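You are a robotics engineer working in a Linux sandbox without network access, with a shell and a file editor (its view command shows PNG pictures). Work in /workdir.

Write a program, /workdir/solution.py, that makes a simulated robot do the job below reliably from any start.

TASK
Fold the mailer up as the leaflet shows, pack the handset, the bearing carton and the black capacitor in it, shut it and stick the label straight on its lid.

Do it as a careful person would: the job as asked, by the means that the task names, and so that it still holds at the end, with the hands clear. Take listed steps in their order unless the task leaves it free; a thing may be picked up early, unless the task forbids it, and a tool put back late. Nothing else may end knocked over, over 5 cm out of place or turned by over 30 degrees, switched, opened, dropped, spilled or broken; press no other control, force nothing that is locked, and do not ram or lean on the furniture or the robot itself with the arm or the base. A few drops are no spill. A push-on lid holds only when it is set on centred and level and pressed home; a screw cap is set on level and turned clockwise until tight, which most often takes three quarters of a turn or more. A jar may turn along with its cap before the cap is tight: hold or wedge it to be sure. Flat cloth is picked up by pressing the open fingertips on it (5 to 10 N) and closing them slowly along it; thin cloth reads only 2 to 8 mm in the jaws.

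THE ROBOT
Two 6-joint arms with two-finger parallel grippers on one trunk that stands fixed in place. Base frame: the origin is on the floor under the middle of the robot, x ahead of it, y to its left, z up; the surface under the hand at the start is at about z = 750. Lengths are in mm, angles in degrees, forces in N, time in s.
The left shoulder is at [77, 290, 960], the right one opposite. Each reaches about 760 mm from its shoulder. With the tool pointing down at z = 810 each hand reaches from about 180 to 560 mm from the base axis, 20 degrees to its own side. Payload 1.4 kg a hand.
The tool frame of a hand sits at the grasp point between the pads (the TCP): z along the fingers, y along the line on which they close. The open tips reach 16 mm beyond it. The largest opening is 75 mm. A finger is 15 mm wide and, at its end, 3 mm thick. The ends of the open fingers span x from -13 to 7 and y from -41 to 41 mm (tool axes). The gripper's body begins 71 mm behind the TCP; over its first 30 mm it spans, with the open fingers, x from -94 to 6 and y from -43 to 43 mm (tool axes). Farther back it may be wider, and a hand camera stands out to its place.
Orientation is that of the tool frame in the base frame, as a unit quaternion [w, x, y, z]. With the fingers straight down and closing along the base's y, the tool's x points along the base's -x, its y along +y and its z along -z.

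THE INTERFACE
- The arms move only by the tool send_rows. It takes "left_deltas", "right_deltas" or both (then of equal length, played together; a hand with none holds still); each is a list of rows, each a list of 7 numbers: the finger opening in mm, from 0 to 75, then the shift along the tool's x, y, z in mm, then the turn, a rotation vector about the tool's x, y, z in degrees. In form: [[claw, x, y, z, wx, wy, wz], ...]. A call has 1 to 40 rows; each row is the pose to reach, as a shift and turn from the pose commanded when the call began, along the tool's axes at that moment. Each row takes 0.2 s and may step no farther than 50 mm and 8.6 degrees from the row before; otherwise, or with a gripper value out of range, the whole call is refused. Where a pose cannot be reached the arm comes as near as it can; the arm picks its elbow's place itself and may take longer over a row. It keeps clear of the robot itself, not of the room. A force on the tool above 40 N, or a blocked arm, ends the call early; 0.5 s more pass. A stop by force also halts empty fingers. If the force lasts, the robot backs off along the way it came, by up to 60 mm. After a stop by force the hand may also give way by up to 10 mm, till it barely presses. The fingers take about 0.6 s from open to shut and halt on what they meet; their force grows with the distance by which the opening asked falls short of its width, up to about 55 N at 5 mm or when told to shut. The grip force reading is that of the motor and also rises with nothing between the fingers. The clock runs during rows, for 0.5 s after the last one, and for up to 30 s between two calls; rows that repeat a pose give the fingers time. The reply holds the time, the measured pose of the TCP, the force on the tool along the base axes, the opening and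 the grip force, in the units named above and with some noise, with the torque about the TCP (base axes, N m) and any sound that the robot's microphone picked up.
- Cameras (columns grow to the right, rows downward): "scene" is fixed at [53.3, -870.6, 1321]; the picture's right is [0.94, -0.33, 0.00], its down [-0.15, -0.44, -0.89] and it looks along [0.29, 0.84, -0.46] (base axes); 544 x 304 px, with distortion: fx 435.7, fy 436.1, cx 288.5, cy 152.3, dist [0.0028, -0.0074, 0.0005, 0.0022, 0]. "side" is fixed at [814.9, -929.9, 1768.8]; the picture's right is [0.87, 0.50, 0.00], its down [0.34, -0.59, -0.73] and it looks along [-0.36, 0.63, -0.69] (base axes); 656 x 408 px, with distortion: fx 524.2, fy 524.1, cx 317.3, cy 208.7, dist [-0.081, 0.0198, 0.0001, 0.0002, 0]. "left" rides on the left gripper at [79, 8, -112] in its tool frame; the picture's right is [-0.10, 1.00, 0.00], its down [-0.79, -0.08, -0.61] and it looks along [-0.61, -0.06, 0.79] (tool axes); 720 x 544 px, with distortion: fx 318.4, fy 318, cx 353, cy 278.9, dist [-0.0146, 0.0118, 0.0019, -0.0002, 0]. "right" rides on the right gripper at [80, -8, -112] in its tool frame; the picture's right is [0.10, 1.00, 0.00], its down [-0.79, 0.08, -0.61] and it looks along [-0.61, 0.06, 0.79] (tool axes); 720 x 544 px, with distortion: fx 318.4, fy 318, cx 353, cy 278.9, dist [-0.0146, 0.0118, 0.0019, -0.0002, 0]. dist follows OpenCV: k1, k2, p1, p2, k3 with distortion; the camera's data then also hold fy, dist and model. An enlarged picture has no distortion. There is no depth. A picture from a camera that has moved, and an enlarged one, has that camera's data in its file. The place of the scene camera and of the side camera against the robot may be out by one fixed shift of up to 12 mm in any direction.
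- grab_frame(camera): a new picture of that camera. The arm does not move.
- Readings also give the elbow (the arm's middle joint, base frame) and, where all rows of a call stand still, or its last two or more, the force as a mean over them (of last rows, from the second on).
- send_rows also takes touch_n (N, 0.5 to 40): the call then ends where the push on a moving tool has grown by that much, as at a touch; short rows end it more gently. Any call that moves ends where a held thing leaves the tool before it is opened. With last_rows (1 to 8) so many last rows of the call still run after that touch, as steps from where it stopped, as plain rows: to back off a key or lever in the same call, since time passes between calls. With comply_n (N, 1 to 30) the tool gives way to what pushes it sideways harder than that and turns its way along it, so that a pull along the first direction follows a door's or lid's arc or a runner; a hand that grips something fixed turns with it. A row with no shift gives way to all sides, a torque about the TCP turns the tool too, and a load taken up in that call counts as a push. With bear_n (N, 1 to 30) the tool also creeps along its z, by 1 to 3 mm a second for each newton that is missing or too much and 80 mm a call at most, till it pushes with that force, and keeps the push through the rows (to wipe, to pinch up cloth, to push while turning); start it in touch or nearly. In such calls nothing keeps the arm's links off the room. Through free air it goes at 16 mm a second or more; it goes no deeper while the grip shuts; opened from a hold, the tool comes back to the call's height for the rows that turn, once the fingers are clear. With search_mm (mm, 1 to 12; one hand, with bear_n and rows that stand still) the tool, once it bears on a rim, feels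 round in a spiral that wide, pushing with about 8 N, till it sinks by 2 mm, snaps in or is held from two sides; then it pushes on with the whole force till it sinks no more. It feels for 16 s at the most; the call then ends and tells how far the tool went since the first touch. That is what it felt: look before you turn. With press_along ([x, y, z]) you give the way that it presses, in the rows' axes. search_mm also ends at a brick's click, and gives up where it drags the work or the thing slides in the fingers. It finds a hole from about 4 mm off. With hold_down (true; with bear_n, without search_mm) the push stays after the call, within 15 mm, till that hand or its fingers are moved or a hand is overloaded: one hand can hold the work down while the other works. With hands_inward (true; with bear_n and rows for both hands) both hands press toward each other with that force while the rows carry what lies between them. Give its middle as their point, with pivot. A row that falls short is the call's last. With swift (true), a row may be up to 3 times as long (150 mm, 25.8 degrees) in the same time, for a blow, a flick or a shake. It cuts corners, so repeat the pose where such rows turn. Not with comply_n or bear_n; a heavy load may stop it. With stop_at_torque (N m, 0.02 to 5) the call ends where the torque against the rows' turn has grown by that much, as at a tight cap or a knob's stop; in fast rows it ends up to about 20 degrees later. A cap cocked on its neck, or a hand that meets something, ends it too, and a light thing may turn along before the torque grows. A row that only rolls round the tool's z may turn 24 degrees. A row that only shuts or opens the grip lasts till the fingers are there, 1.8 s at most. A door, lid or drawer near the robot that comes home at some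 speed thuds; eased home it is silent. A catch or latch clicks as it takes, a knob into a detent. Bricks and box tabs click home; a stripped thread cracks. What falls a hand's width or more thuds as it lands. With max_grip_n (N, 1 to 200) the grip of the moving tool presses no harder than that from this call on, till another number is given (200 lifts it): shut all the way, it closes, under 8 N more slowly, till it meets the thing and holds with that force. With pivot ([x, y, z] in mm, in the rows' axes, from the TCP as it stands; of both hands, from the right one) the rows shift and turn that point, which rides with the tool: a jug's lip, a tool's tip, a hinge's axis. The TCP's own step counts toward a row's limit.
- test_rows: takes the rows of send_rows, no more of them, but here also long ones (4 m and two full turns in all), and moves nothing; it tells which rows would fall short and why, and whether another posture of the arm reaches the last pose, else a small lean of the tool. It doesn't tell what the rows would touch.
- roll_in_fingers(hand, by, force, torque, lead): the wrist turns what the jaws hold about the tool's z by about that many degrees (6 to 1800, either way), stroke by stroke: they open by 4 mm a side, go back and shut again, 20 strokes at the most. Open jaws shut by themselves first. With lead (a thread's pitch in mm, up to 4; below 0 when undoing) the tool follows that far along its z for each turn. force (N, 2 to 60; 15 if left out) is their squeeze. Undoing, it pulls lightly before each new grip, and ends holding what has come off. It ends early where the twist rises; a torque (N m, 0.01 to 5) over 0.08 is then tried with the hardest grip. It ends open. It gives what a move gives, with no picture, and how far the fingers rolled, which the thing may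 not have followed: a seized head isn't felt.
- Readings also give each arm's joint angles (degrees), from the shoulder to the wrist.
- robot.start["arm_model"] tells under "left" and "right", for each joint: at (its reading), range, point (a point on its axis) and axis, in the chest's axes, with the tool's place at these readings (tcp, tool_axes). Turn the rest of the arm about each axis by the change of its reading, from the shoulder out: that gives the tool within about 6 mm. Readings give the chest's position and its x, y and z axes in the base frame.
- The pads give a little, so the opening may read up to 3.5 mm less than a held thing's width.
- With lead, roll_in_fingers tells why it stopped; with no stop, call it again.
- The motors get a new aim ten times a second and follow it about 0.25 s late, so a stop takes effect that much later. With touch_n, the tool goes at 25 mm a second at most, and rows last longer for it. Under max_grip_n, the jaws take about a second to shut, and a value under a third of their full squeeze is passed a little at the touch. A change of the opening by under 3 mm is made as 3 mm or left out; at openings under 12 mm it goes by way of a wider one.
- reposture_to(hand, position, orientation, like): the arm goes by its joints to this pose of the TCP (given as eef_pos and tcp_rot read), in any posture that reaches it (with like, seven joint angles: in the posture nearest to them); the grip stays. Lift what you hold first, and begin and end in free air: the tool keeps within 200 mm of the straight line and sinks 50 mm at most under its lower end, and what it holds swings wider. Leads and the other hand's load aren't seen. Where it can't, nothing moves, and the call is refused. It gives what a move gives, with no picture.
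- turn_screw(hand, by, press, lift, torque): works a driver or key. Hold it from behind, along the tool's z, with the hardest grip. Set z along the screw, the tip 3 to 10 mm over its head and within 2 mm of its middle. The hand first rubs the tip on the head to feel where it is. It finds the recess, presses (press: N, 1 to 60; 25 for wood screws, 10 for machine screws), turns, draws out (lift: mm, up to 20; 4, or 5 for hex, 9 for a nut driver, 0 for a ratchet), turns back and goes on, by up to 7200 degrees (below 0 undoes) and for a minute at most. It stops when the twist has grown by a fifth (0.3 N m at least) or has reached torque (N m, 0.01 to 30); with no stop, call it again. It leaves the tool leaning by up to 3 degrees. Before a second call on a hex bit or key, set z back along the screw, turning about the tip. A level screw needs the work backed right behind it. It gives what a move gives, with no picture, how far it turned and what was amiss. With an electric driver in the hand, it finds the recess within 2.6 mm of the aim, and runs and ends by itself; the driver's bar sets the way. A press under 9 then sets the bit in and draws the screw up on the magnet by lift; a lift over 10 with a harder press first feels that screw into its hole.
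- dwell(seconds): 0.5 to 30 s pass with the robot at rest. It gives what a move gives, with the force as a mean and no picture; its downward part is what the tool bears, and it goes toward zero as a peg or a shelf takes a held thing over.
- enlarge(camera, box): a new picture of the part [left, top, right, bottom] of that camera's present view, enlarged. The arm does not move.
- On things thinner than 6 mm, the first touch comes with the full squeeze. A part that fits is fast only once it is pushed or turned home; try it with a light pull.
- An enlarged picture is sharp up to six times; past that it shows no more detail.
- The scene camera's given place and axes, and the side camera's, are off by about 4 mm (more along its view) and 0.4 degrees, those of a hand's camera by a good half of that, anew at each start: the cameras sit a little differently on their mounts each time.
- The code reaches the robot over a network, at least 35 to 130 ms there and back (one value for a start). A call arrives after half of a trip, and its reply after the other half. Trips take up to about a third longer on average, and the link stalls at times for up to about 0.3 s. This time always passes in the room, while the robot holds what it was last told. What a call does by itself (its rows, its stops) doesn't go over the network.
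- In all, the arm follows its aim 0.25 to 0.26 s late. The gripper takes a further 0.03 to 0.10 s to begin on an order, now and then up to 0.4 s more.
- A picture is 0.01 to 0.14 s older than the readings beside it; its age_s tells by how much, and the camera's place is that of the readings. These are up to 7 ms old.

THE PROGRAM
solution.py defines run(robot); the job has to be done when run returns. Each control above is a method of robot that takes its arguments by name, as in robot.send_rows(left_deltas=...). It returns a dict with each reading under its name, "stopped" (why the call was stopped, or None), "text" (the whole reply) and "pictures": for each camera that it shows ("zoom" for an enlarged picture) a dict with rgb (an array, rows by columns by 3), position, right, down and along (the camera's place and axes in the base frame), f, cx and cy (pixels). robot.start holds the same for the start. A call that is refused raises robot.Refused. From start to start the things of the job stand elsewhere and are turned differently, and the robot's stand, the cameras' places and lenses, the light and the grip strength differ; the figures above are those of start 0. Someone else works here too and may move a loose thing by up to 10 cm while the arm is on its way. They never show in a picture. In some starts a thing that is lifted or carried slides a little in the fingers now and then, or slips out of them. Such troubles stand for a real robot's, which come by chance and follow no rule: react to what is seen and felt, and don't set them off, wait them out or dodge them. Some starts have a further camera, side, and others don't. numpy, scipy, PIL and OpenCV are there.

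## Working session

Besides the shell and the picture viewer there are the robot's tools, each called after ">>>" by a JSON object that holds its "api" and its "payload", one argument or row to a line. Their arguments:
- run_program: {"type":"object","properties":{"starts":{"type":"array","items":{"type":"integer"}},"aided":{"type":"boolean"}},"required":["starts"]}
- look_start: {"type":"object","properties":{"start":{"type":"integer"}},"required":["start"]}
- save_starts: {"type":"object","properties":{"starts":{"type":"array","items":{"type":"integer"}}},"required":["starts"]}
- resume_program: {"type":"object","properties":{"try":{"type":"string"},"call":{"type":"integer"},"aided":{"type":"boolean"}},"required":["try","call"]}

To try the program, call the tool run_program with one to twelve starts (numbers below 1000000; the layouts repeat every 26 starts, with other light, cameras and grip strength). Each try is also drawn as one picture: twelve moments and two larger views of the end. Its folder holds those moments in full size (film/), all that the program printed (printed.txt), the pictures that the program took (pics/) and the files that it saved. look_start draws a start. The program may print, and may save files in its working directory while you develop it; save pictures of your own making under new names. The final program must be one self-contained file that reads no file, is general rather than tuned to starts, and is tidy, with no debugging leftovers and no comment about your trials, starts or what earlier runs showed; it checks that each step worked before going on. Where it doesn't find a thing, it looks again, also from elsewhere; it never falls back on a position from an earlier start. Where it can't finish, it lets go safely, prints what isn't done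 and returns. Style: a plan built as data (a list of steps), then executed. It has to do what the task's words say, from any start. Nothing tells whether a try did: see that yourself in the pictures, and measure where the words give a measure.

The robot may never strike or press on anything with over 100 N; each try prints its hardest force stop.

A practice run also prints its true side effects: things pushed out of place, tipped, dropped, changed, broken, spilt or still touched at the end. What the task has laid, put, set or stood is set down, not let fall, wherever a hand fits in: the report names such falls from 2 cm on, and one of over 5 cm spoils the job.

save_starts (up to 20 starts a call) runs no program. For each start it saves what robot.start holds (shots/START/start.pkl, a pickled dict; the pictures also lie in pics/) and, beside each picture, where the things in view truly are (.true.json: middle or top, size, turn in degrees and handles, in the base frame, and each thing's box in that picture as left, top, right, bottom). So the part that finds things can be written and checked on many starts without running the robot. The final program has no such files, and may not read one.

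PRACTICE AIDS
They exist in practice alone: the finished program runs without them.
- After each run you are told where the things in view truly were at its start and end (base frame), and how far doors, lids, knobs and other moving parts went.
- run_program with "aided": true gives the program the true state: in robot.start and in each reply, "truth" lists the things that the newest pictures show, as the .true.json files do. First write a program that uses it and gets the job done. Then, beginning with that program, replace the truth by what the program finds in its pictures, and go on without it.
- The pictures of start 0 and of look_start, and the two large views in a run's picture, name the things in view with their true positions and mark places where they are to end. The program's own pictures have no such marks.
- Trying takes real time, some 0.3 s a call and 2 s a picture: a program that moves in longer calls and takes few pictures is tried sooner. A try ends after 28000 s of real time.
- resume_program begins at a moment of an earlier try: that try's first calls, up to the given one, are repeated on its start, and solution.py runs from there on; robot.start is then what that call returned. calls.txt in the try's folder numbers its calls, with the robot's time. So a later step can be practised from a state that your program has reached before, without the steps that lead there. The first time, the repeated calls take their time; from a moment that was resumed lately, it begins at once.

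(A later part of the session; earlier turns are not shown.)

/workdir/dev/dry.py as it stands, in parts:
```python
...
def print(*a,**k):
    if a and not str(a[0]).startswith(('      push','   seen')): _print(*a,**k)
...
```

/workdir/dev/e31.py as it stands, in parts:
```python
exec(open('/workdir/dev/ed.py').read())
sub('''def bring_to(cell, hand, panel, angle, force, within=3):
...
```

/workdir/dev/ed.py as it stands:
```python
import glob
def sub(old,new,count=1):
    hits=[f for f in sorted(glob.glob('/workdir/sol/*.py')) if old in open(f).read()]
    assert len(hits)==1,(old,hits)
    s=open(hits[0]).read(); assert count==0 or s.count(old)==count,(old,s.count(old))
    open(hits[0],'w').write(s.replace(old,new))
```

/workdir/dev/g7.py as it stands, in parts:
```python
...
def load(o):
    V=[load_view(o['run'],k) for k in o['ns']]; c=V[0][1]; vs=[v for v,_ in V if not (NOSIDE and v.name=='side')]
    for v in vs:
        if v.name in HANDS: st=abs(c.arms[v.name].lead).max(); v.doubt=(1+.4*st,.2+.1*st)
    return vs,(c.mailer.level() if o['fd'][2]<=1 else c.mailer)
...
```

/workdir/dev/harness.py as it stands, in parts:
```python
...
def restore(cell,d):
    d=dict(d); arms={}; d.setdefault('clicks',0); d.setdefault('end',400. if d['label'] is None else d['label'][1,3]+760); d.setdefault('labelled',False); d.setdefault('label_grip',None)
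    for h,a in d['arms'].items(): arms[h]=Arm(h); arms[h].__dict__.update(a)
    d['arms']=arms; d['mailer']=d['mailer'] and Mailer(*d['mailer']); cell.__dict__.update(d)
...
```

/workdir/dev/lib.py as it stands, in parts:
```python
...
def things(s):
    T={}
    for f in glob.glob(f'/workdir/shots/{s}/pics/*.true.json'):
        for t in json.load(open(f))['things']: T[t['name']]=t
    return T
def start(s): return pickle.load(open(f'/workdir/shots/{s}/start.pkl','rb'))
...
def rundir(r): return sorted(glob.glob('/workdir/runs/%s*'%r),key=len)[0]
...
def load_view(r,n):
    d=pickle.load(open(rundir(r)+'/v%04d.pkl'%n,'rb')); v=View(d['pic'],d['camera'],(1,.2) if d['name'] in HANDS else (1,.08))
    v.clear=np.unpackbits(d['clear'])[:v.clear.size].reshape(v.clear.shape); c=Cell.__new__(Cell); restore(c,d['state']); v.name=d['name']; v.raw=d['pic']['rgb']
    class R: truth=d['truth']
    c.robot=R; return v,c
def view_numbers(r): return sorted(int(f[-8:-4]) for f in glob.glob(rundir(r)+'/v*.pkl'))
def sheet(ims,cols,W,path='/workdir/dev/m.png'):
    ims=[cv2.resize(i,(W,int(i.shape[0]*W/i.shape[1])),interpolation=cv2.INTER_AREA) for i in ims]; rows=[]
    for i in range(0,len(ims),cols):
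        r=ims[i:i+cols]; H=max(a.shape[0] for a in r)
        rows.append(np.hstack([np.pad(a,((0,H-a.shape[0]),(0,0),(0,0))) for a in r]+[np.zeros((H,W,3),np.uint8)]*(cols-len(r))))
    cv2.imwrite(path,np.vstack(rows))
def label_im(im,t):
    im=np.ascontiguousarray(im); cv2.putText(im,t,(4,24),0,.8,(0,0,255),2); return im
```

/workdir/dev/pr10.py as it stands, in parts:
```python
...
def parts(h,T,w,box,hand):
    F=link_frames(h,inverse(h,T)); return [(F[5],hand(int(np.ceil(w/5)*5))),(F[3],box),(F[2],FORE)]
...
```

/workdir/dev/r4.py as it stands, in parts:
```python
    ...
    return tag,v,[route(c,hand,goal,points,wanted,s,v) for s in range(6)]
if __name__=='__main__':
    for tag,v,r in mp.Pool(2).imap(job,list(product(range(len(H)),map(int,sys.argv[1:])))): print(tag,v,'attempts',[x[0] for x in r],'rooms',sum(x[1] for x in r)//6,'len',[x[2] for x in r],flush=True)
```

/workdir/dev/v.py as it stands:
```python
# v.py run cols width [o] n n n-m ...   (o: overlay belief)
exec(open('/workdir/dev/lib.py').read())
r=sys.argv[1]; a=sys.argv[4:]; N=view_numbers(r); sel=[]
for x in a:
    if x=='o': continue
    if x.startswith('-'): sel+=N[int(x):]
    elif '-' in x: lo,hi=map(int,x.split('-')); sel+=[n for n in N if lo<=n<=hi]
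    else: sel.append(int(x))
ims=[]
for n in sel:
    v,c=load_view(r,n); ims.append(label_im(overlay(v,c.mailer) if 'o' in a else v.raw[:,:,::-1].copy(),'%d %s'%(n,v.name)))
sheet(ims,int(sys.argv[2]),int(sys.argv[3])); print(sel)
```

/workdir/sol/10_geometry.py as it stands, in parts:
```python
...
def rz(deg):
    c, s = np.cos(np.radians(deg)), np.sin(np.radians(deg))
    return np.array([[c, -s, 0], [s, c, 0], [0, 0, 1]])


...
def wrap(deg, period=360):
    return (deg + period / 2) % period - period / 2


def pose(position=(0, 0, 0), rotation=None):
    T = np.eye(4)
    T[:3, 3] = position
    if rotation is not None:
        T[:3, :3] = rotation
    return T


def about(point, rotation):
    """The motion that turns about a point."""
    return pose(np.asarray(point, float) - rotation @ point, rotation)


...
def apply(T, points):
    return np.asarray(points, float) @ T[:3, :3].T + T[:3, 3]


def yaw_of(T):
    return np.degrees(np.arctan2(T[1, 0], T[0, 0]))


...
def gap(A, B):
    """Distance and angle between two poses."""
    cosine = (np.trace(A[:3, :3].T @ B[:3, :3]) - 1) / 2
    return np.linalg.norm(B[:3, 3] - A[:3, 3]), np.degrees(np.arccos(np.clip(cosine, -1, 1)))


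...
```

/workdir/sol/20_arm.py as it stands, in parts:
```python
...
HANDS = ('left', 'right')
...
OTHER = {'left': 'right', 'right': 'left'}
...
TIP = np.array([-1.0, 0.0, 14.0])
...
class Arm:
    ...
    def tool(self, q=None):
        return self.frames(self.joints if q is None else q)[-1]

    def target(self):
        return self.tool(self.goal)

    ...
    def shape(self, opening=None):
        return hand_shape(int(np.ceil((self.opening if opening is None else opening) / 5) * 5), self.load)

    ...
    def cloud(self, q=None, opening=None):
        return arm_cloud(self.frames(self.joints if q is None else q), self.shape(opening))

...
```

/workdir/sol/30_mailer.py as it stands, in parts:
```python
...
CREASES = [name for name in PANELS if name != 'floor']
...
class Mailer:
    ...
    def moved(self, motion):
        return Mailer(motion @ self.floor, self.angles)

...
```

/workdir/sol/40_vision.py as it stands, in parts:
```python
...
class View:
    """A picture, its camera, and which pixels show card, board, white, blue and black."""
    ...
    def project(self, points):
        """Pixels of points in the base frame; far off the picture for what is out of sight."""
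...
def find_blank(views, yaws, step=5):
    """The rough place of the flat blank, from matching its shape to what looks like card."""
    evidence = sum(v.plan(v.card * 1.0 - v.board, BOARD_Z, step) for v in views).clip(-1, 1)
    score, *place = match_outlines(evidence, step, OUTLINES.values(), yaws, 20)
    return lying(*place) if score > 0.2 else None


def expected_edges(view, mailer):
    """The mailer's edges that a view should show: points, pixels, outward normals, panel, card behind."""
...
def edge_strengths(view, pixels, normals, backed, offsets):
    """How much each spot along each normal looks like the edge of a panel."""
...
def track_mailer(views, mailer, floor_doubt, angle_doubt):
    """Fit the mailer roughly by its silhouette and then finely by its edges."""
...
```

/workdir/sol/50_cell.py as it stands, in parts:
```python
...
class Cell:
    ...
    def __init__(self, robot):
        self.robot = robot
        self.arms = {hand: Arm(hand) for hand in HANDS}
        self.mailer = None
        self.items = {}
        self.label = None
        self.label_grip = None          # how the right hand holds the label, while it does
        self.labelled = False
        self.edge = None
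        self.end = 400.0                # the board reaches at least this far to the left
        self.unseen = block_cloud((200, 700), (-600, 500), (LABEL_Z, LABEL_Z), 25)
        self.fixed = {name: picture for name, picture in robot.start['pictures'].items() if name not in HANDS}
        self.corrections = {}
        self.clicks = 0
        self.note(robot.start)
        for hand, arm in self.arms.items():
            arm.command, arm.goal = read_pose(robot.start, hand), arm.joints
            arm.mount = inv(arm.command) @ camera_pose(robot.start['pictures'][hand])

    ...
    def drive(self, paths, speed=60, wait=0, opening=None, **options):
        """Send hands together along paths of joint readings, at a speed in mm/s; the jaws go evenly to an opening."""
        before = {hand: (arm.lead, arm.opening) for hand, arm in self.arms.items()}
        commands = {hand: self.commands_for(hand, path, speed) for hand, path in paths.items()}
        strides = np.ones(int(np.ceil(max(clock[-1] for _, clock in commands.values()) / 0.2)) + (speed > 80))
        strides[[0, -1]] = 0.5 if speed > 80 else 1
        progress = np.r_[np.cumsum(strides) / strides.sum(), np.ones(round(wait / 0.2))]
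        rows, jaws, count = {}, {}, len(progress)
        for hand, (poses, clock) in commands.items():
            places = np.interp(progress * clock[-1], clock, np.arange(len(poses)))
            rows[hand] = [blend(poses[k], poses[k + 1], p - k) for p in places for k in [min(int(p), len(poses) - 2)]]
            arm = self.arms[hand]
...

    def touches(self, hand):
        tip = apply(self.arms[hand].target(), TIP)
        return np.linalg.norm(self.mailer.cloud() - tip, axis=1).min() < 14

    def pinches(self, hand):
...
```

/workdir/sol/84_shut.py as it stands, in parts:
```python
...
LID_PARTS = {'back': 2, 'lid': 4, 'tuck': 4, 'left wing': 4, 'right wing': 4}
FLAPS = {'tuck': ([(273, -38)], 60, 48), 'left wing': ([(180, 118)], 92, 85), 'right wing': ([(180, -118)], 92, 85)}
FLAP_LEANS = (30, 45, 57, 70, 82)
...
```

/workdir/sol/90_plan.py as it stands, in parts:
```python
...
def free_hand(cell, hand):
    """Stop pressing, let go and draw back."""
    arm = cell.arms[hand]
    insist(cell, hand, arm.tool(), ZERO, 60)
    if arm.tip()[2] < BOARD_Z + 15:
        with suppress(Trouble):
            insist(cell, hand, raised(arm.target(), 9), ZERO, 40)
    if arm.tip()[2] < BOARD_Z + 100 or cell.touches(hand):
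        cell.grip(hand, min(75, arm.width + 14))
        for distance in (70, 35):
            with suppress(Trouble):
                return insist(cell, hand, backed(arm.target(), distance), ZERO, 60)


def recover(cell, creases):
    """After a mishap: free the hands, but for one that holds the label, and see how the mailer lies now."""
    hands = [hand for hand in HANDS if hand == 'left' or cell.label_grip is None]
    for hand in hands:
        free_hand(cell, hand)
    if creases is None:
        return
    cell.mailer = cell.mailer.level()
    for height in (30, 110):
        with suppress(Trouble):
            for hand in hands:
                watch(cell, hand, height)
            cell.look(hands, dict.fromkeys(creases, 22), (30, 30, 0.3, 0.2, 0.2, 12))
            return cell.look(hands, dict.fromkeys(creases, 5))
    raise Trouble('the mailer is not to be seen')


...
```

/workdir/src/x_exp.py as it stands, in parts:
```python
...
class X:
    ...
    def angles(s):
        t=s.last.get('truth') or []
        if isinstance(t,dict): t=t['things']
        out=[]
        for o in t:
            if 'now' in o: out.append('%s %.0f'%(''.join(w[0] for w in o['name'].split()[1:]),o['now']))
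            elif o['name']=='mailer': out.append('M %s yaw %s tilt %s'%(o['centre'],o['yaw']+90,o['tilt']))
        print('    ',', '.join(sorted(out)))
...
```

```bash
cd /workdir; python3 - <<'EOF'
exec(open('/workdir/dev/lib.py').read())
ims=[]
for n,box in ((857,(.3,0,.75,.5)),(859,(.3,0,.9,.7)),(860,(.3,0,.75,.7))):
    v,c=load_view('082_start32',n); im=v.raw[:,:,::-1].astype(float); H,W=im.shape[:2]
    im=(255*(im/255)**0.55).astype(np.uint8).copy()
    a=c.arms['right']; T=a.tool()
    for part in a.shape(0).parts[:]:
        if n!=860: cv2.polylines(im,[cv2.convexHull(v.project(apply(T,part)).astype(np.int32))],True,(0,255,0),1)
    ims.append(im[int(box[1]*H):int(box[3]*H),int(box[0]*W):int(box[2]*W)])
    print([ (t['name'],t.get('centre'),t.get('now')) for t in c.robot.truth if 'tuck' in t['name'] or 'lid' in t['name']])
sheet(ims,3,620)
EOF
```

```text
[('mailer left lid wing', [479.0, 110.0, 880.0], 1.6), ('mailer tuck flap', [459.0, 10.0, 959.0], 16.0), ('mailer lid', [477.0, 9.0, 879.0], 7.5), ('mailer right lid wing', [473.0, -92.0, 881.0], 0.2)]
[('mailer left lid wing', [479.0, 110.0, 880.0], 1.6), ('mailer tuck flap', [459.0, 10.0, 959.0], 16.1), ('mailer lid', [477.0, 9.0, 879.0], 7.5), ('mailer right lid wing', [473.0, -92.0, 881.0], 0.2)]
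[('mailer left lid wing', [479.0, 110.0, 880.0], 1.6), ('mailer tuck flap', [459.0, 10.0, 959.0], 16.1), ('mailer lid', [477.0, 9.0, 879.0], 7.5), ('mailer right lid wing', [473.0, -92.0, 881.0], 0.2)]
```

View /workdir/dev/m.png

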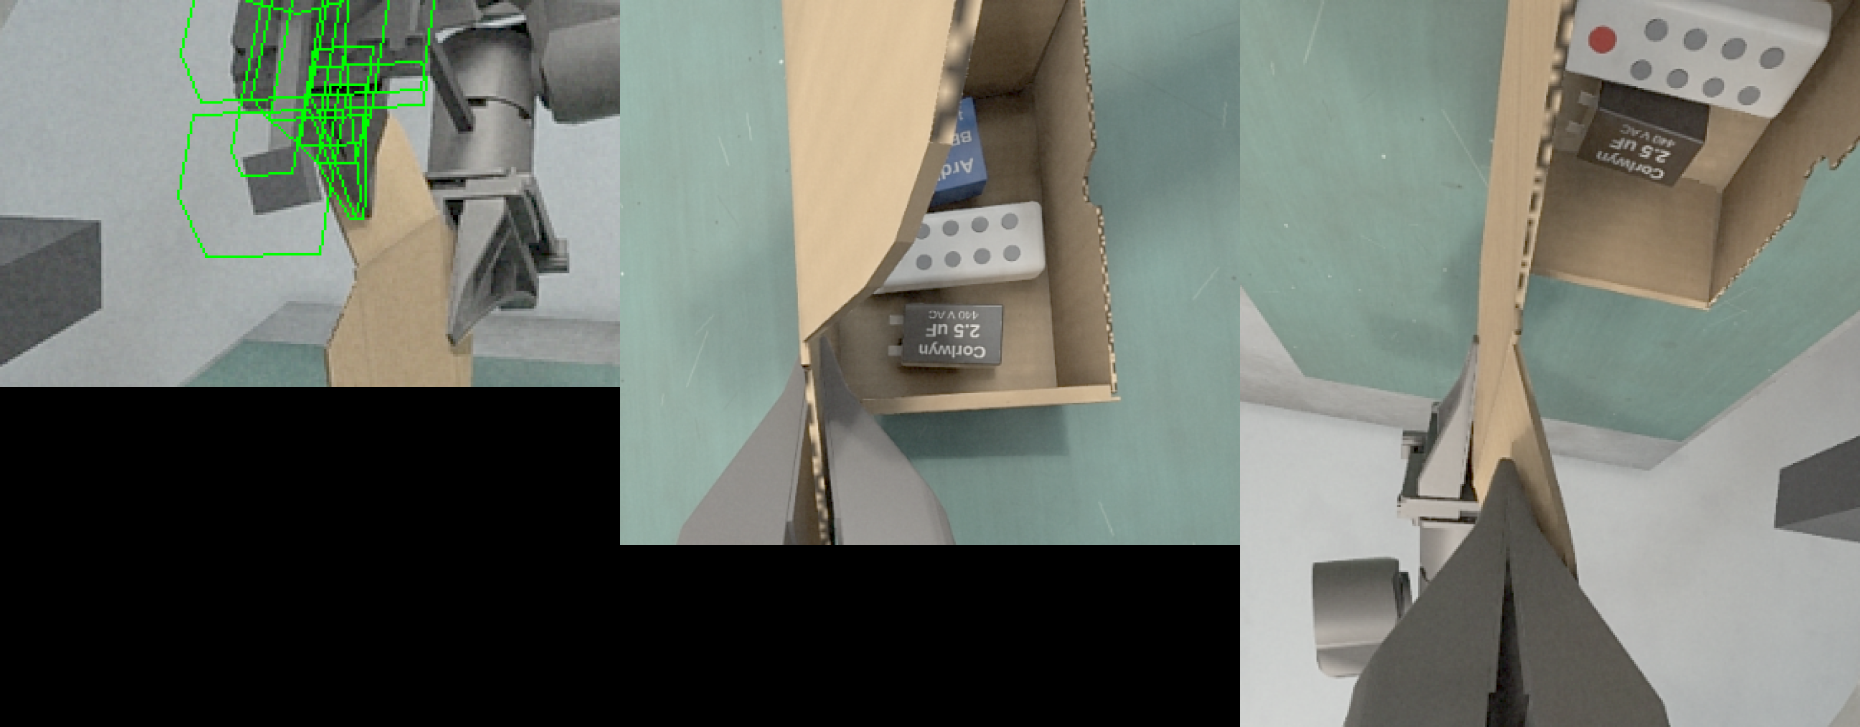

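```bash
cd /workdir; cat > dev/e32.py <<'EOF'
exec(open('/workdir/dev/ed.py').read())
sub("""'tuck': ([(273, -38)], 60, 48)""","""'tuck': ([(276, -38)], 60, 48)""")
sub('''    def touches(self, hand):
        tip = apply(self.arms[hand].target(), TIP)
        return np.linalg.norm(self.mailer.cloud() - tip, axis=1).min() < 14
''','''    def touches(self, hand, within=14):
        tip = apply(self.arms[hand].target(), TIP)
        return np.linalg.norm(self.mailer.cloud() - tip, axis=1).min() < within
''')
sub('''BOARD_Z + 100 or cell.touches(hand):''','''BOARD_Z + 100 or cell.touches(hand, 40):''')
sub('''        self.clicks = 0
''','''        self.clicks = 0
        self.working = 'left'           # the hand that moved last
''')
sub('''        before = {hand: (arm.lead, arm.opening) for hand, arm in self.arms.items()}
''','''        self.working = next(iter(paths))
        before = {hand: (arm.lead, arm.opening) for hand, arm in self.arms.items()}
''')
sub('''    """After a mishap: free the hands, but for one that holds the label, and see how the mailer lies now."""
    hands = [hand for hand in HANDS if hand == 'left' or cell.label_grip is None]
''','''    """After a mishap: free the hands, the working one first, but for one that holds the label; see how the mailer lies now."""
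    hands = [hand for hand in (cell.working, OTHER[cell.working]) if hand == 'left' or cell.label_grip is None]
''')
EOF
python3 dev/e32.py; sed -i "s/d.setdefault('clicks',0);/d.setdefault('clicks',0); d.setdefault('working','left');/" dev/harness.py; python3 dev/v.py 082_start29 3 640 o 852-866; sed -n 100,225p sol/40_vision.py
```

```text
[856, 857, 858]
    return lying(*place) if score > 0.2 else None


def expected_edges(view, mailer):
    """The mailer's edges that a view should show: points, pixels, outward normals, panel, card behind."""
    eye = view.camera[:3, 3]
    points, beyond, panels = [], [], []
    for k, (name, T) in enumerate(mailer.poses.items()):
        local, outward = panel_edges(name)
        facing = unit(apply(inv(T), eye) - local.mean(0))[2]
        if abs(facing) > 0.1:
            local = local + UP * np.sign(facing) * CARD / 2
            points.append(apply(T, local))
            beyond.append(apply(T, local + 3.5 * outward))
            panels.append(np.full(len(local), k))
    points, beyond, panels = np.vstack(points), np.vstack(beyond), np.concatenate(panels)
    keep = view.sees(points)
    points, beyond, panels = points[keep], beyond[keep], panels[keep]
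    index = np.arange(len(points))
    faces = np.array([T[:3, 2] for T in mailer.poses.values()])
    shares = mailer.hits(eye, points)
    shares[panels, index] = np.inf
    behind = mailer.hits(eye, beyond)
    backed = np.isfinite(behind.min(0))
    alike = abs((faces[behind.argmin(0)] * faces[panels]).sum(1)) > 0.9
    keep = (shares.min(0) > 0.992) & ~(backed & alike)
    pixels = view.project(points)
    along = view.project(points + np.cross(beyond - points, faces[panels]) / 3.5) - pixels
    normals = along[:, ::-1] * (1, -1) / (np.linalg.norm(along, axis=1)[:, None] + 1e-9)
    normals *= np.sign(((view.project(beyond) - pixels) * normals).sum(1))[:, None]
    return [part[keep] for part in (points, pixels, normals, panels, backed)]


def edge_strengths(view, pixels, normals, backed, offsets):
    """How much each spot along each normal looks like the edge of a panel."""
    spots = pixels[:, None] + offsets[None, :, None] * normals[:, None]
    ahead = normals[:, None] * 0.75
    jump = [view.sample(view.rgb[..., c], spots + ahead) - view.sample(view.rgb[..., c], spots - ahead) for c in range(3)]
    inner = view.sample(view.card, spots - 4 * ahead) > 0.5
    outer = view.sample(view.card, spots + 4 * ahead) > 0.5
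    clear = view.sample(view.clear, spots + 4 * ahead) > 0.99
    return np.linalg.norm(jump, axis=0) * (inner & clear & (outer == backed[:, None]))


def fit_mailer(views, mailer, floor_doubt, angle_doubt, radii=(12, 8, 5, 3, 3)):
    """Fit the mailer and the cameras to the edges in the views.

    floor_doubt is (shift x, y, z, turn x, y, z); angle_doubt names the creases that may have moved.
    Returns the mailer and the share of its edges that were found.
    """
    names = list(angle_doubt)
    doubt = np.r_[floor_doubt, [angle_doubt[n] for n in names], np.repeat([v.doubt for v in views], 3, axis=1).ravel()]
    moves = np.array([[n in lineage(panel) for n in names] for panel in PANELS], float)
    total = np.zeros(len(doubt))
    for radius in radii:
        rows, misses, weights = [], [], []
        for k, view in enumerate(views):
            points, pixels, normals, panels, backed = expected_edges(view, mailer)
            offsets = np.arange(-radius, radius + 0.1, 0.5)
            strength = edge_strengths(view, pixels, normals, backed, offsets)
            peak = (np.minimum(strength, 40 + 0.2 * strength) * (1 - 0.4 * (offsets / radius) ** 2)).argmax(1)
            peak = peak.clip(1, len(offsets) - 2)
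            before, top, after = (strength[np.arange(len(peak)), peak + d] for d in (-1, 0, 1))
            misses.append(offsets[peak] + (0.25 * (before - after) / np.minimum(before - 2 * top + after, -1e-3)).clip(-0.5, 0.5))
            weights.append((top > 9) * np.where(backed, 0.5, 1.0))
            pull = np.array([((view.project(points + d) - pixels) * normals).sum(1) for d in np.eye(3)]).T
            twist = lambda centre: np.radians(np.cross(points - centre, pull))
            row = np.zeros((len(points), len(doubt)))
            row[:, :6] = np.c_[pull, twist(mailer.floor[:3, 3])]
            for i, name in enumerate(names):
                centre, axis = mailer.hinge(name)
                row[:, 6 + i] = twist(centre) @ axis * moves[panels, i]
            first = 6 + len(names) + 6 * k
            row[:, first:first + 6] = -np.c_[pull, twist(view.camera[:3, 3])]
            rows.append(row)
        rows, misses, weights = np.vstack(rows), np.concatenate(misses), np.concatenate(weights)
        step = np.zeros(len(doubt))
        for scale in np.geomspace(radius, radius / 5, 6):
            weighted = rows.T * weights / (1 + ((rows @ step - misses) / scale) ** 2) / max(1, radius / 4) ** 2
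            certainty = weighted @ rows + np.diag(doubt ** -2.0)
            step = np.linalg.solve(certainty, weighted @ misses - total / doubt ** 2)
        total += step
        mailer = mailer.moved(pose(step[:3]) @ about(mailer.floor[:3, 3], turn(step[3:6])))
        mailer = mailer.folded({n: mailer.angles[n] + d for n, d in zip(names, step[6:])})
        for view, d in zip(views, step[6 + len(names):].reshape(-1, 6)):
            view.camera = pose(d[:3]) @ about(view.camera[:3, 3], turn(d[3:])) @ view.camera
    found = (weights > 0) & (abs(rows @ step - misses) < 1.5)
    return mailer, found.sum() / max(len(found), 100)


def silhouette_score(view, mailer, step=4):
    """Pixels of card less pixels of other things that the mailer would cover."""
    cover = np.zeros(view.clear[::step, ::step].shape, np.uint8)
    pixels = view.project(np.vstack([apply(T, OUTLINES[name]) for name, T in mailer.poses.items()]))
    ends = np.cumsum([len(outline) for outline in OUTLINES.values()])
    for polygon in np.split((pixels * 8 / step).astype(np.int32), ends[:-1]):
        cv2.fillPoly(cover, [polygon], 1, shift=3)
    card, clear = view.card[::step, ::step], view.clear[::step, ::step]
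    size = (np.linalg.norm(view.camera[:3, 3] - mailer.floor[:3, 3]) / view.focal[0]) ** 2
    return size * np.sum((2.0 * card - 1)[(cover & clear) > 0])


def track_mailer(views, mailer, floor_doubt, angle_doubt):
    """Fit the mailer roughly by its silhouette and then finely by its edges."""
    names = list(angle_doubt)
    doubt = np.r_[floor_doubt, [angle_doubt[n] for n in names]]
    loose = np.flatnonzero(doubt > 1)

    def changed(values):
        step = np.zeros(len(doubt))
        step[loose] = values
        moved = mailer.moved(pose(step[:3]) @ about(mailer.floor[:3, 3], turn(step[3:6])))
        return moved.folded({n: mailer.angles[n] + d for n, d in zip(names, step[6:])})

    def score(values):
        guess = changed(values)
        return sum(silhouette_score(view, guess) for view in views) - 5 * np.sum((values / doubt[loose]) ** 2)

    start = np.zeros(len(loose))
    for k in np.flatnonzero((loose >= 6) & (doubt[loose] >= 10)):
        start = max((start + share * doubt[loose[k]] * np.eye(len(loose))[k] for share in np.arange(-5, 2.1, 0.5)), key=score)
    rough = changed(climb(score, start, doubt[loose], 3)[0])
    return fit_mailer(views, rough, floor_doubt, angle_doubt)


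def fingertip_shift(views, arm):
```

View /workdir/dev/m.png

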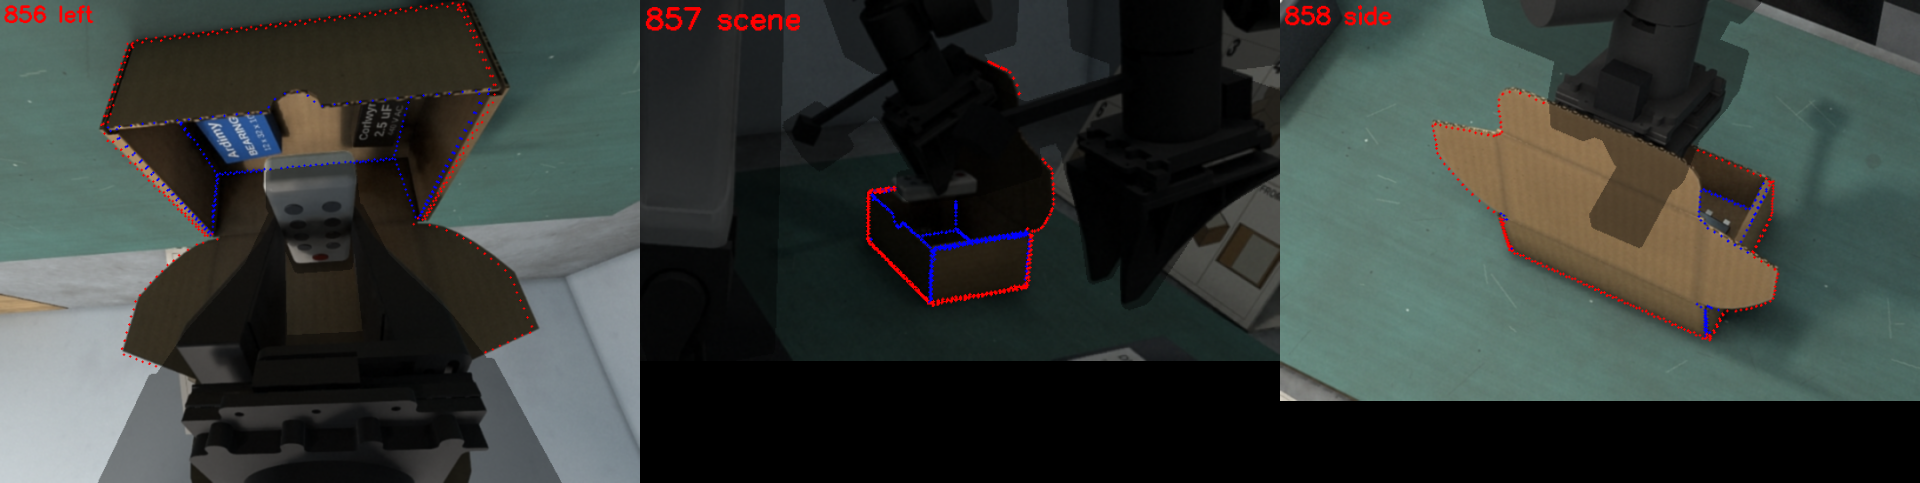

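```bash
cd /workdir; export OMP_NUM_THREADS=1; cat > dev/r6.py <<'EOF'
exec(open('/workdir/dev/lib.py').read())
import multiprocessing as mp
cv2.setNumThreads(1)
def groups(r):
    N=view_numbers(r); G=[]; 
    for n in N:
        d=pickle.load(open(rundir(r)+'/v%04d.pkl'%n,'rb'))
        if G and n==G[-1][-1][0]+1 and d['name'] not in [x[1] for x in G[-1]]: G[-1].append((n,d['name']))
        else: G.append([(n,d['name'])])
    return [(r,[x[0] for x in g]) for g in G if g[0][1] in HANDS and 'scene' in [x[1] for x in g] and g[0][0]>150]
def shares(views,m):
    out=[]
    for v in views:
        points,pixels,normals,panels,backed=expected_edges(v,m); off=np.arange(-3,3.1,.5)
        st=edge_strengths(v,pixels,normals,backed,off)
        if len(st)==0: out.append((0,0)); continue
        pk=st.argmax(1); out.append((int(((st.max(1)>9)&(abs(off[pk])<1.6)).sum()),len(st)))
    return out
def job(a):
    r,g=a; res=[]
    for wrong in (0,1):
        V=[load_view(r,n) for n in g]; c=V[-1][1]; views=[v for v,_ in V]; m=c.mailer
        if wrong:
            rg=np.random.default_rng(g[0]); a=rg.uniform(0,6.3); m=m.moved(pose((90*np.cos(a),90*np.sin(a),0))@about(m.floor[:3,3],rz(rg.uniform(-40,40))))
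        m2,sh=track_mailer(views,m,(10,10,1,1,1,4),{k:10 for k in CREASES if abs(m.angles[k])>3 and k in('back','lid','front','tuck')})
        res.append((sh,shares(views,m2),gap(m2.floor,c.mailer.floor)))
    return r,g,res
if __name__=='__main__':
    J=[x for r in ('082_start29','082_start33','082_start50') for x in groups(r)[::2]]+[('082_start29',[856,857,858])]
    R=mp.Pool(2).map(job,J,4); pickle.dump(R,open('/workdir/dev/r6.pkl','wb'))
    best=lambda s:max(f/max(n,100) for f,n in s)
    T=np.array([(res[0][0],best(res[0][1])) for r,g,res in R]); W=np.array([(res[1][0],best(res[1][1])) for r,g,res in R if max(res[1][2])>12])
    print(len(T),'true pooled',np.percentile(T[:,0],(0,5,25,50)).round(2).tolist(),'best view',np.percentile(T[:,1],(0,5,25,50)).round(2).tolist())
    print(len(W),'wrong pooled',np.percentile(W[:,0],(50,90,97,100)).round(2).tolist(),'best view',np.percentile(W[:,1],(50,90,97,100)).round(2).tolist())
    for r,g,res in sorted(R,key=lambda x:x[2][0][0])[:10]: print(r,g,round(res[0][0],2),res[0][1])
EOF
time python3 dev/r6.py
```

```text
72 true pooled [0.38, 0.45, 0.6, 0.67] best view [0.62, 0.69, 0.76, 0.8]
21 wrong pooled [0.26, 0.45, 0.65, 0.87] best view [0.28, 0.61, 0.73, 0.92]
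082_start29 [856, 857, 858] 0.38 [(213, 508), (61, 486), (230, 304)]
082_start29 [795, 796, 797] 0.39 [(217, 453), (53, 513), (246, 324)]
082_start29 [922, 923, 924] 0.4 [(240, 516), (58, 483), (225, 303)]
082_start29 [949, 950, 951] 0.43 [(243, 352), (63, 583), (217, 284)]
082_start29 [1057, 1058, 1059, 1060] 0.47 [(333, 572), (180, 353), (118, 626), (286, 379)]
082_start50 [696, 697, 698] 0.48 [(180, 444), (165, 319), (126, 204)]
082_start29 [991, 992, 993, 994] 0.49 [(79, 101), (351, 526), (103, 599), (210, 264)]
082_start29 [600, 601, 602, 603] 0.51 [(302, 508), (370, 470), (56, 586), (225, 280)]
082_start29 [1165, 1166, 1167, 1168] 0.51 [(109, 166), (189, 278), (152, 514), (138, 182)]
082_start29 [752, 753, 754, 755] 0.51 [(363, 581), (381, 473), (40, 591), (269, 353)]
real	0m37.326s
user	1m5.986s
sys	0m0.959s
```

```bash
cd /workdir; python3 - <<'EOF'
exec(open('/workdir/dev/lib.py').read())
ims=[]
for r in sorted(glob.glob('/workdir/runs/08[12]_start*')):
    r=os.path.basename(r); out={}
    for n in view_numbers(r)[30:80]:
        v,c=load_view(r,n)
        if v.name not in out or len(out[v.name])<3: out.setdefault(v.name,[]).append(int(np.median(v.rgb[...,1][v.board])) if v.board.any() else 0)
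    print(r,out)
for n in (856,857):
    v,c=load_view('082_start29',n)
    ims+=[(v.raw[:,:,::-1]*(2.5 if n==857 else 1.5)).clip(0,255).astype(np.uint8),np.dstack([v.thing,v.board,v.card]).astype(np.uint8)*255]
    if n==857: print(v.rgb[300,340],v.rgb[250,290],v.rgb[360,340],v.rgb.shape)
sheet(ims,2,800)
EOF
```

```text
081_start0 {'scene': [118, 114, 104], 'side': [101, 91, 100], 'right': [88, 86, 85], 'left': [107, 75, 85]}
081_start1 {'side': [140, 140, 124], 'right': [109, 123, 93], 'scene': [125, 102, 89], 'left': [133, 134, 88]}
081_start10 {'left': [99, 97, 122], 'scene': [94, 109, 110], 'side': [98, 120, 119], 'right': [135, 117, 111]}
081_start11 {'side': [111, 111, 114], 'right': [109, 103, 98], 'scene': [98, 98, 102], 'left': [109, 109, 80]}
081_start12 {'left': [68, 65, 73], 'right': [105, 103, 107], 'scene': [90, 100, 96], 'side': [85, 93, 91]}
081_start13 {'left': [96, 97, 103], 'scene': [94, 104, 104], 'side': [111, 116, 114], 'right': [110, 102, 113]}
081_start19 {'side': [117, 117, 112], 'right': [101, 103, 116], 'scene': [99, 99, 108], 'left': [85, 130, 82]}
081_start21 {'scene': [99, 110, 101], 'side': [100, 93, 102], 'right': [118, 131, 122], 'left': [143, 118, 137]}
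081_start22 {'side': [115, 115, 106], 'right': [105, 107, 115], 'scene': [114, 106, 109], 'left': [78, 94, 65]}
081_start5 {'scene': [107, 101, 76], 'side': [114, 103, 121], 'right': [96, 86, 71], 'left': [83, 75, 72]}
081_start7 {'side': [100, 101, 88], 'right': [81, 82], 'scene': [121, 119, 110], 'left': [101]}
081_start9 {'scene': [112, 116, 139], 'side': [129, 123, 131], 'right': [115, 120, 121], 'left': [134, 85, 87]}
082_start10 {'left': [95, 105, 113], 'scene': [94, 109, 110], 'side': [98, 120, 119], 'right': [138, 120, 116]}
082_start11 {'side': [111, 111, 115], 'right': [109, 99, 108], 'scene': [98, 98, 101], 'left': [107, 109, 64]}
082_start12 {'left': [80, 90, 88], 'scene': [79, 99, 81], 'side': [77, 91, 77], 'right': [97, 109, 102]}
082_start19 {'side': [108, 108, 104], 'left': [97, 95, 92], 'right': [115, 118, 102], 'scene': [90, 86, 99]}
082_start21 {'scene': [99, 109, 89], 'side': [99, 93, 101], 'right': [118, 125, 100], 'left': [144, 106, 135]}
082_start22 {'side': [115, 115, 106], 'right': [104, 107, 118], 'scene': [114, 106, 108], 'left': [74, 103, 64]}
082_start28 {'side': [124, 123, 99], 'right': [105, 118, 128], 'scene': [96, 96, 113], 'left': [95, 102, 65]}
082_start29 {'scene': [35, 32, 27], 'side': [106, 106, 101], 'right': [101, 85, 94], 'left': [102, 69, 66]}
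082_start32 {'scene': [102, 89, 102], 'side': [125, 108, 112], 'right': [90, 90, 85], 'left': [140, 89, 99]}
082_start33 {'side': [105, 98, 104], 'left': [97, 115, 109], 'scene': [91, 97, 98], 'right': [96, 104, 96]}
082_start49 {'scene': [107, 107, 108], 'side': [98, 96, 87], 'left': [105, 115, 126], 'right': [116, 90, 99]}
082_start50 {'scene': [105, 116, 111], 'side': [128, 132, 138], 'right': [117, 137, 121], 'left': [129, 86, 97]}Traceback (most recent call last):
  File "<stdin>", line 12, in <module>
IndexError: index 360 is out of bounds for axis 0 with size 307
```

View /workdir/dev/m.png

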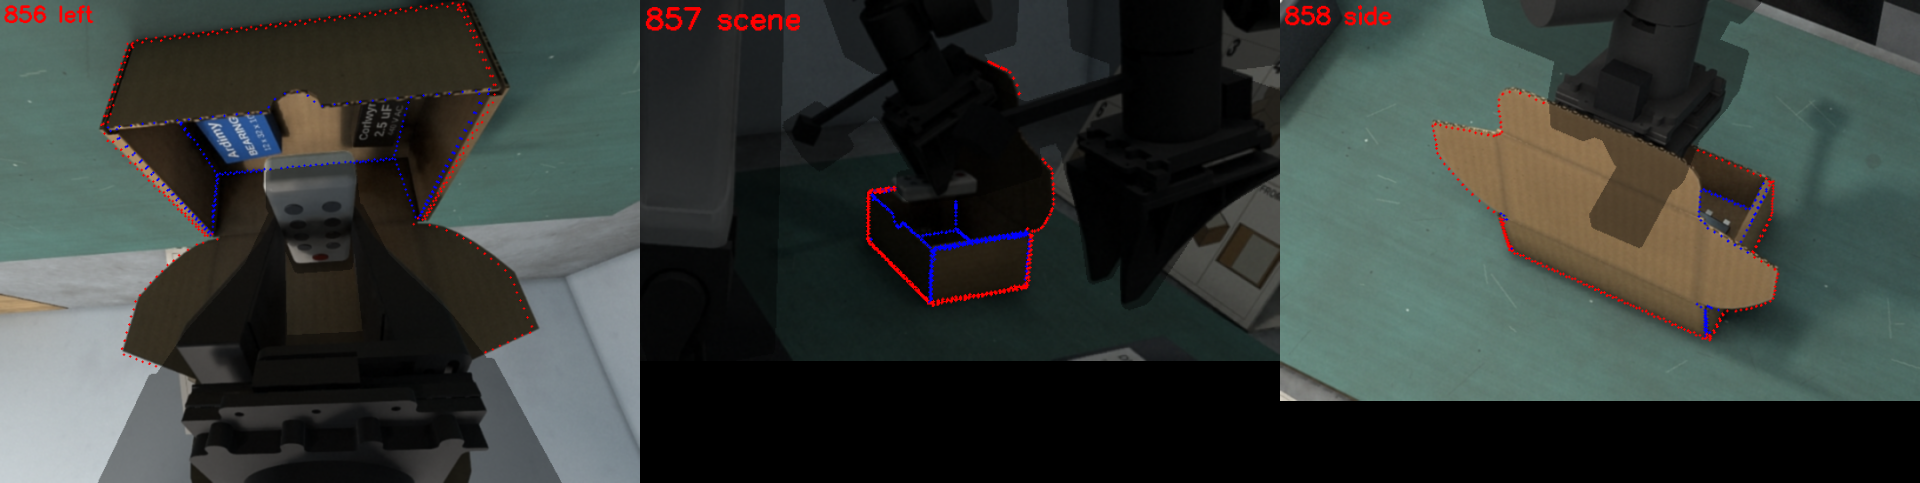

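```bash
cd /workdir; ls shots | wc -l; python3 - <<'EOF'
exec(open('/workdir/dev/lib.py').read())
for s in sorted(map(int,os.listdir('shots'))):
    st=start(s); o={k:(int(np.percentile(p['rgb'][...,1],97)),int(np.median(p['rgb'][...,1]))) for k,p in st['pictures'].items()}
    if min(v[0] for v in o.values())<125 or 'side' not in o: print(s,o)
P={}
for r in ('082_start29','082_start12','081_start5','082_start22'):
    for n in view_numbers(r)[::3]:
        d=pickle.load(open(rundir(r)+'/v%04d.pkl'%n,'rb')); P.setdefault((r,d['name']),[]).append(np.percentile(d['pic']['rgb'][...,1],97))
for k,v in P.items(): print(k,np.percentile(v,(0,10,50,100)))
EOF
```

```text
26
('082_start29', 'left') [144.  182.6 215.  233. ]
('082_start29', 'right') [157.  166.6 217.  231. ]
('082_start29', 'side') [133. 133. 179. 255.]
('082_start29', 'scene') [75. 80. 89. 93.]
('082_start12', 'left') [147.  157.8 214.  238. ]
('082_start12', 'right') [167.  167.6 215.  254. ]
('082_start12', 'side') [194. 202. 209. 224.]
('082_start12', 'scene') [213. 213. 230. 253.]
('081_start5', 'left') [148.  167.5 209.  250. ]
('081_start5', 'right') [150.  160.4 192.  240. ]
('081_start5', 'side') [135. 164. 250. 255.]
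('081_start5', 'scene') [161.  218.  239.5 255. ]
('082_start22', 'left') [173.  178.4 201.5 245. ]
('082_start22', 'right') [173.  183.8 221.5 254. ]
('082_start22', 'side') [161.  167.2 207.  252. ]
('082_start22', 'scene') [217.  225.8 238.  244. ]
```

>>> {"api": "save_starts", "payload": {
  "starts": [200,201,202,203,204,205,206,207,208,209,210,211,212,213,214,215,216,217,218,219]
}}

```text
shots/200: start.pkl, pics/000_scene.true.json, pics/000_right.true.json, pics/000_left.true.json, pics/000_side.true.json
shots/201: start.pkl, pics/000_scene.true.json, pics/000_right.true.json, pics/000_left.true.json, pics/000_side.true.json
shots/202: start.pkl, pics/000_scene.true.json, pics/000_right.true.json, pics/000_left.true.json, pics/000_side.true.json
shots/203: start.pkl, pics/000_scene.true.json, pics/000_right.true.json, pics/000_left.true.json, pics/000_side.true.json
shots/204: start.pkl, pics/000_scene.true.json, pics/000_right.true.json, pics/000_left.true.json, pics/000_side.true.json
shots/205: start.pkl, pics/000_scene.true.json, pics/000_right.true.json, pics/000_left.true.json, pics/000_side.true.json
shots/206: start.pkl, pics/000_scene.true.json, pics/000_right.true.json, pics/000_left.true.json, pics/000_side.true.json
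shots/207: start.pkl, pics/000_scene.true.json, pics/000_right.true.json, pics/000_left.true.json, pics/000_side.true.json
shots/208: start.pkl, pics/000_scene.true.json, pics/000_right.true.json, pics/000_left.true.json, pics/000_side.true.json
shots/209: start.pkl, pics/000_scene.true.json, pics/000_right.true.json, pics/000_left.true.json, pics/000_side.true.json
shots/210: start.pkl, pics/000_scene.true.json, pics/000_right.true.json, pics/000_left.true.json, pics/000_side.true.json
shots/211: start.pkl, pics/000_scene.true.json, pics/000_right.true.json, pics/000_left.true.json, pics/000_side.true.json
shots/212: start.pkl, pics/000_scene.true.json, pics/000_right.true.json, pics/000_left.true.json, pics/000_side.true.json
shots/213: start.pkl, pics/000_scene.true.json, pics/000_right.true.json, pics/000_left.true.json, pics/000_side.true.json
shots/214: start.pkl, pics/000_scene.true.json, pics/000_right.true.json, pics/000_left.true.json, pics/000_side.true.json
shots/215: start.pkl, pics/000_scene.true.json, pics/000_right.true.json, pics/000_left.true.json, pics/000_side.true.json
shots/216: start.pkl, pics/000_scene.true.json, pics/000_right.true.json, pics/000_left.true.json, pics/000_side.true.json
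shots/217: start.pkl, pics/000_scene.true.json, pics/000_right.true.json, pics/000_left.true.json, pics/000_side.true.json
shots/218: start.pkl, pics/000_scene.true.json, pics/000_right.true.json, pics/000_left.true.json, pics/000_side.true.json
shots/219: start.pkl, pics/000_scene.true.json, pics/000_right.true.json, pics/000_left.true.json, pics/000_side.true.json
```

>>> {"api": "save_starts", "payload": {
  "starts": [220,221,222,223,224,225,226,227,228,229,230,231,232,233,234,235,236,237,238,239]
}}

```text
shots/220: start.pkl, pics/000_scene.true.json, pics/000_right.true.json, pics/000_left.true.json, pics/000_side.true.json
shots/221: start.pkl, pics/000_scene.true.json, pics/000_right.true.json, pics/000_left.true.json, pics/000_side.true.json
shots/222: start.pkl, pics/000_scene.true.json, pics/000_right.true.json, pics/000_left.true.json, pics/000_side.true.json
shots/223: start.pkl, pics/000_scene.true.json, pics/000_right.true.json, pics/000_left.true.json, pics/000_side.true.json
shots/224: start.pkl, pics/000_scene.true.json, pics/000_right.true.json, pics/000_left.true.json, pics/000_side.true.json
shots/225: start.pkl, pics/000_scene.true.json, pics/000_right.true.json, pics/000_left.true.json, pics/000_side.true.json
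shots/226: start.pkl, pics/000_scene.true.json, pics/000_right.true.json, pics/000_left.true.json, pics/000_side.true.json
shots/227: start.pkl, pics/000_scene.true.json, pics/000_right.true.json, pics/000_left.true.json, pics/000_side.true.json
shots/228: start.pkl, pics/000_scene.true.json, pics/000_right.true.json, pics/000_left.true.json, pics/000_side.true.json
shots/229: start.pkl, pics/000_scene.true.json, pics/000_right.true.json, pics/000_left.true.json, pics/000_side.true.json
shots/230: start.pkl, pics/000_scene.true.json, pics/000_right.true.json, pics/000_left.true.json, pics/000_side.true.json
shots/231: start.pkl, pics/000_scene.true.json, pics/000_right.true.json, pics/000_left.true.json, pics/000_side.true.json
shots/232: start.pkl, pics/000_scene.true.json, pics/000_right.true.json, pics/000_left.true.json, pics/000_side.true.json
shots/233: start.pkl, pics/000_scene.true.json, pics/000_right.true.json, pics/000_left.true.json, pics/000_side.true.json
shots/234: start.pkl, pics/000_scene.true.json, pics/000_right.true.json, pics/000_left.true.json, pics/000_side.true.json
shots/235: start.pkl, pics/000_scene.true.json, pics/000_right.true.json, pics/000_left.true.json, pics/000_side.true.json
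shots/236: start.pkl, pics/000_scene.true.json, pics/000_right.true.json, pics/000_left.true.json, pics/000_side.true.json
shots/237: start.pkl, pics/000_scene.true.json, pics/000_right.true.json, pics/000_left.true.json, pics/000_side.true.json
shots/238: start.pkl, pics/000_scene.true.json, pics/000_right.true.json, pics/000_left.true.json, pics/000_side.true.json
shots/239: start.pkl, pics/000_scene.true.json, pics/000_right.true.json, pics/000_left.true.json, pics/000_side.true.json
```

>>> {"api": "save_starts", "payload": {
  "starts": [240,241,242,243,244,245,246,247,248,249,250,251,252,253,254,255,256,257,258,259]
}}

```text
shots/240: start.pkl, pics/000_scene.true.json, pics/000_right.true.json, pics/000_left.true.json, pics/000_side.true.json
shots/241: start.pkl, pics/000_scene.true.json, pics/000_right.true.json, pics/000_left.true.json, pics/000_side.true.json
shots/242: start.pkl, pics/000_scene.true.json, pics/000_right.true.json, pics/000_left.true.json, pics/000_side.true.json
shots/243: start.pkl, pics/000_scene.true.json, pics/000_right.true.json, pics/000_left.true.json, pics/000_side.true.json
shots/244: start.pkl, pics/000_scene.true.json, pics/000_right.true.json, pics/000_left.true.json, pics/000_side.true.json
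shots/245: start.pkl, pics/000_scene.true.json, pics/000_right.true.json, pics/000_left.true.json, pics/000_side.true.json
shots/246: start.pkl, pics/000_scene.true.json, pics/000_right.true.json, pics/000_left.true.json, pics/000_side.true.json
shots/247: start.pkl, pics/000_scene.true.json, pics/000_right.true.json, pics/000_left.true.json, pics/000_side.true.json
shots/248: start.pkl, pics/000_scene.true.json, pics/000_right.true.json, pics/000_left.true.json, pics/000_side.true.json
shots/249: start.pkl, pics/000_scene.true.json, pics/000_right.true.json, pics/000_left.true.json, pics/000_side.true.json
shots/250: start.pkl, pics/000_scene.true.json, pics/000_right.true.json, pics/000_left.true.json, pics/000_side.true.json
shots/251: start.pkl, pics/000_scene.true.json, pics/000_right.true.json, pics/000_left.true.json, pics/000_side.true.json
shots/252: start.pkl, pics/000_scene.true.json, pics/000_right.true.json, pics/000_left.true.json, pics/000_side.true.json
shots/253: start.pkl, pics/000_scene.true.json, pics/000_right.true.json, pics/000_left.true.json, pics/000_side.true.json
shots/254: start.pkl, pics/000_scene.true.json, pics/000_right.true.json, pics/000_left.true.json, pics/000_side.true.json
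shots/255: start.pkl, pics/000_scene.true.json, pics/000_right.true.json, pics/000_left.true.json, pics/000_side.true.json
shots/256: start.pkl, pics/000_scene.true.json, pics/000_right.true.json, pics/000_left.true.json, pics/000_side.true.json
shots/257: start.pkl, pics/000_scene.true.json, pics/000_right.true.json, pics/000_left.true.json, pics/000_side.true.json
shots/258: start.pkl, pics/000_scene.true.json, pics/000_right.true.json, pics/000_left.true.json, pics/000_side.true.json
shots/259: start.pkl, pics/000_scene.true.json, pics/000_right.true.json, pics/000_left.true.json, pics/000_side.true.json
```

```bash
cd /workdir; cat > dev/r7.py <<'EOF'
exec(open('/workdir/dev/lib.py').read())
R=[]; no=0; ims=[]
for s in sorted(map(int,os.listdir('shots'))):
    st=start(s); no+='side' not in st['pictures']
    for k,p in st['pictures'].items():
        v=View(p); rgb=p['rgb'].astype(float)
        lg=np.log(v.rgb+4); t=lg[...,:2]-lg[...,1:]
        m=v.board&(v.rgb[...,1]>20)
        R.append((s,k,np.percentile(rgb[...,1],97),np.median(v.rgb[...,1][m]) if m.any() else 0,m.mean(),*(np.median(t[m],0) if m.any() else (0,0))))
    T=things(s)['mailer']; views=[View(p) for p in st['pictures'].values()]; f=find_blank(views,range(-180,180,4))
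    e=None if f is None else (np.linalg.norm(f[:2,3]-T['centre'][:2]),wrap(yaw_of(f)-T['yaw']-90))
    if e is None or e[0]>25 or abs(e[1])>8: print('blank',s,e)
print('no side',no)
A=np.array([r[2:] for r in R]); np.set_printoptions(precision=2); print(np.percentile(A,(0,1,5,50,95,99,100),axis=0))
for r in sorted(R,key=lambda r:r[3])[:6]+sorted(R,key=lambda r:r[3])[-3:]+sorted(R,key=lambda r:r[5])[-3:]: print(r[:2],np.array(r[2:])); ims.append(label_im(start(r[0])['pictures'][r[1]]['rgb'][:,:,::-1].copy(),'%d %s'%r[:2]))
sheet(ims,4,400)
EOF
python3 dev/r7.py
```

```text
blank 24 (np.float64(25.079872407968907), np.float64(0.0))
no side 0
[[157.    79.09   0.01  -0.39  -0.08]
 [166.43  85.93   0.02  -0.37  -0.01]
 [178.15  92.12   0.05  -0.34   0.01]
 [225.5  113.     0.12  -0.29   0.07]
 [255.   138.17   0.26  -0.23   0.13]
 [255.   147.47   0.29  -0.21   0.16]
 [255.   151.4    0.34  -0.15   0.2 ]]
(200, 'left') [191.    79.09   0.25  -0.3    0.05]
(259, 'right') [178.    79.32   0.11  -0.37   0.05]
(234, 'left') [188.    84.77   0.26  -0.25   0.08]
(208, 'left') [184.    85.52   0.26  -0.25   0.07]
(234, 'right') [178.    86.48   0.27  -0.33   0.05]
(215, 'right') [184.    87.8    0.29  -0.28   0.11]
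(1, 'left') [255.   148.39   0.1   -0.21   0.11]
(250, 'left') [255.   149.18   0.09  -0.24   0.09]
(16, 'left') [255.   151.4    0.1   -0.26   0.05]
(14, 'side') [229.    94.54   0.08  -0.2    0.15]
(232, 'right') [203.   111.72   0.01  -0.16   0.2 ]
(249, 'side') [250.   119.83   0.34  -0.15  -0.08]
```

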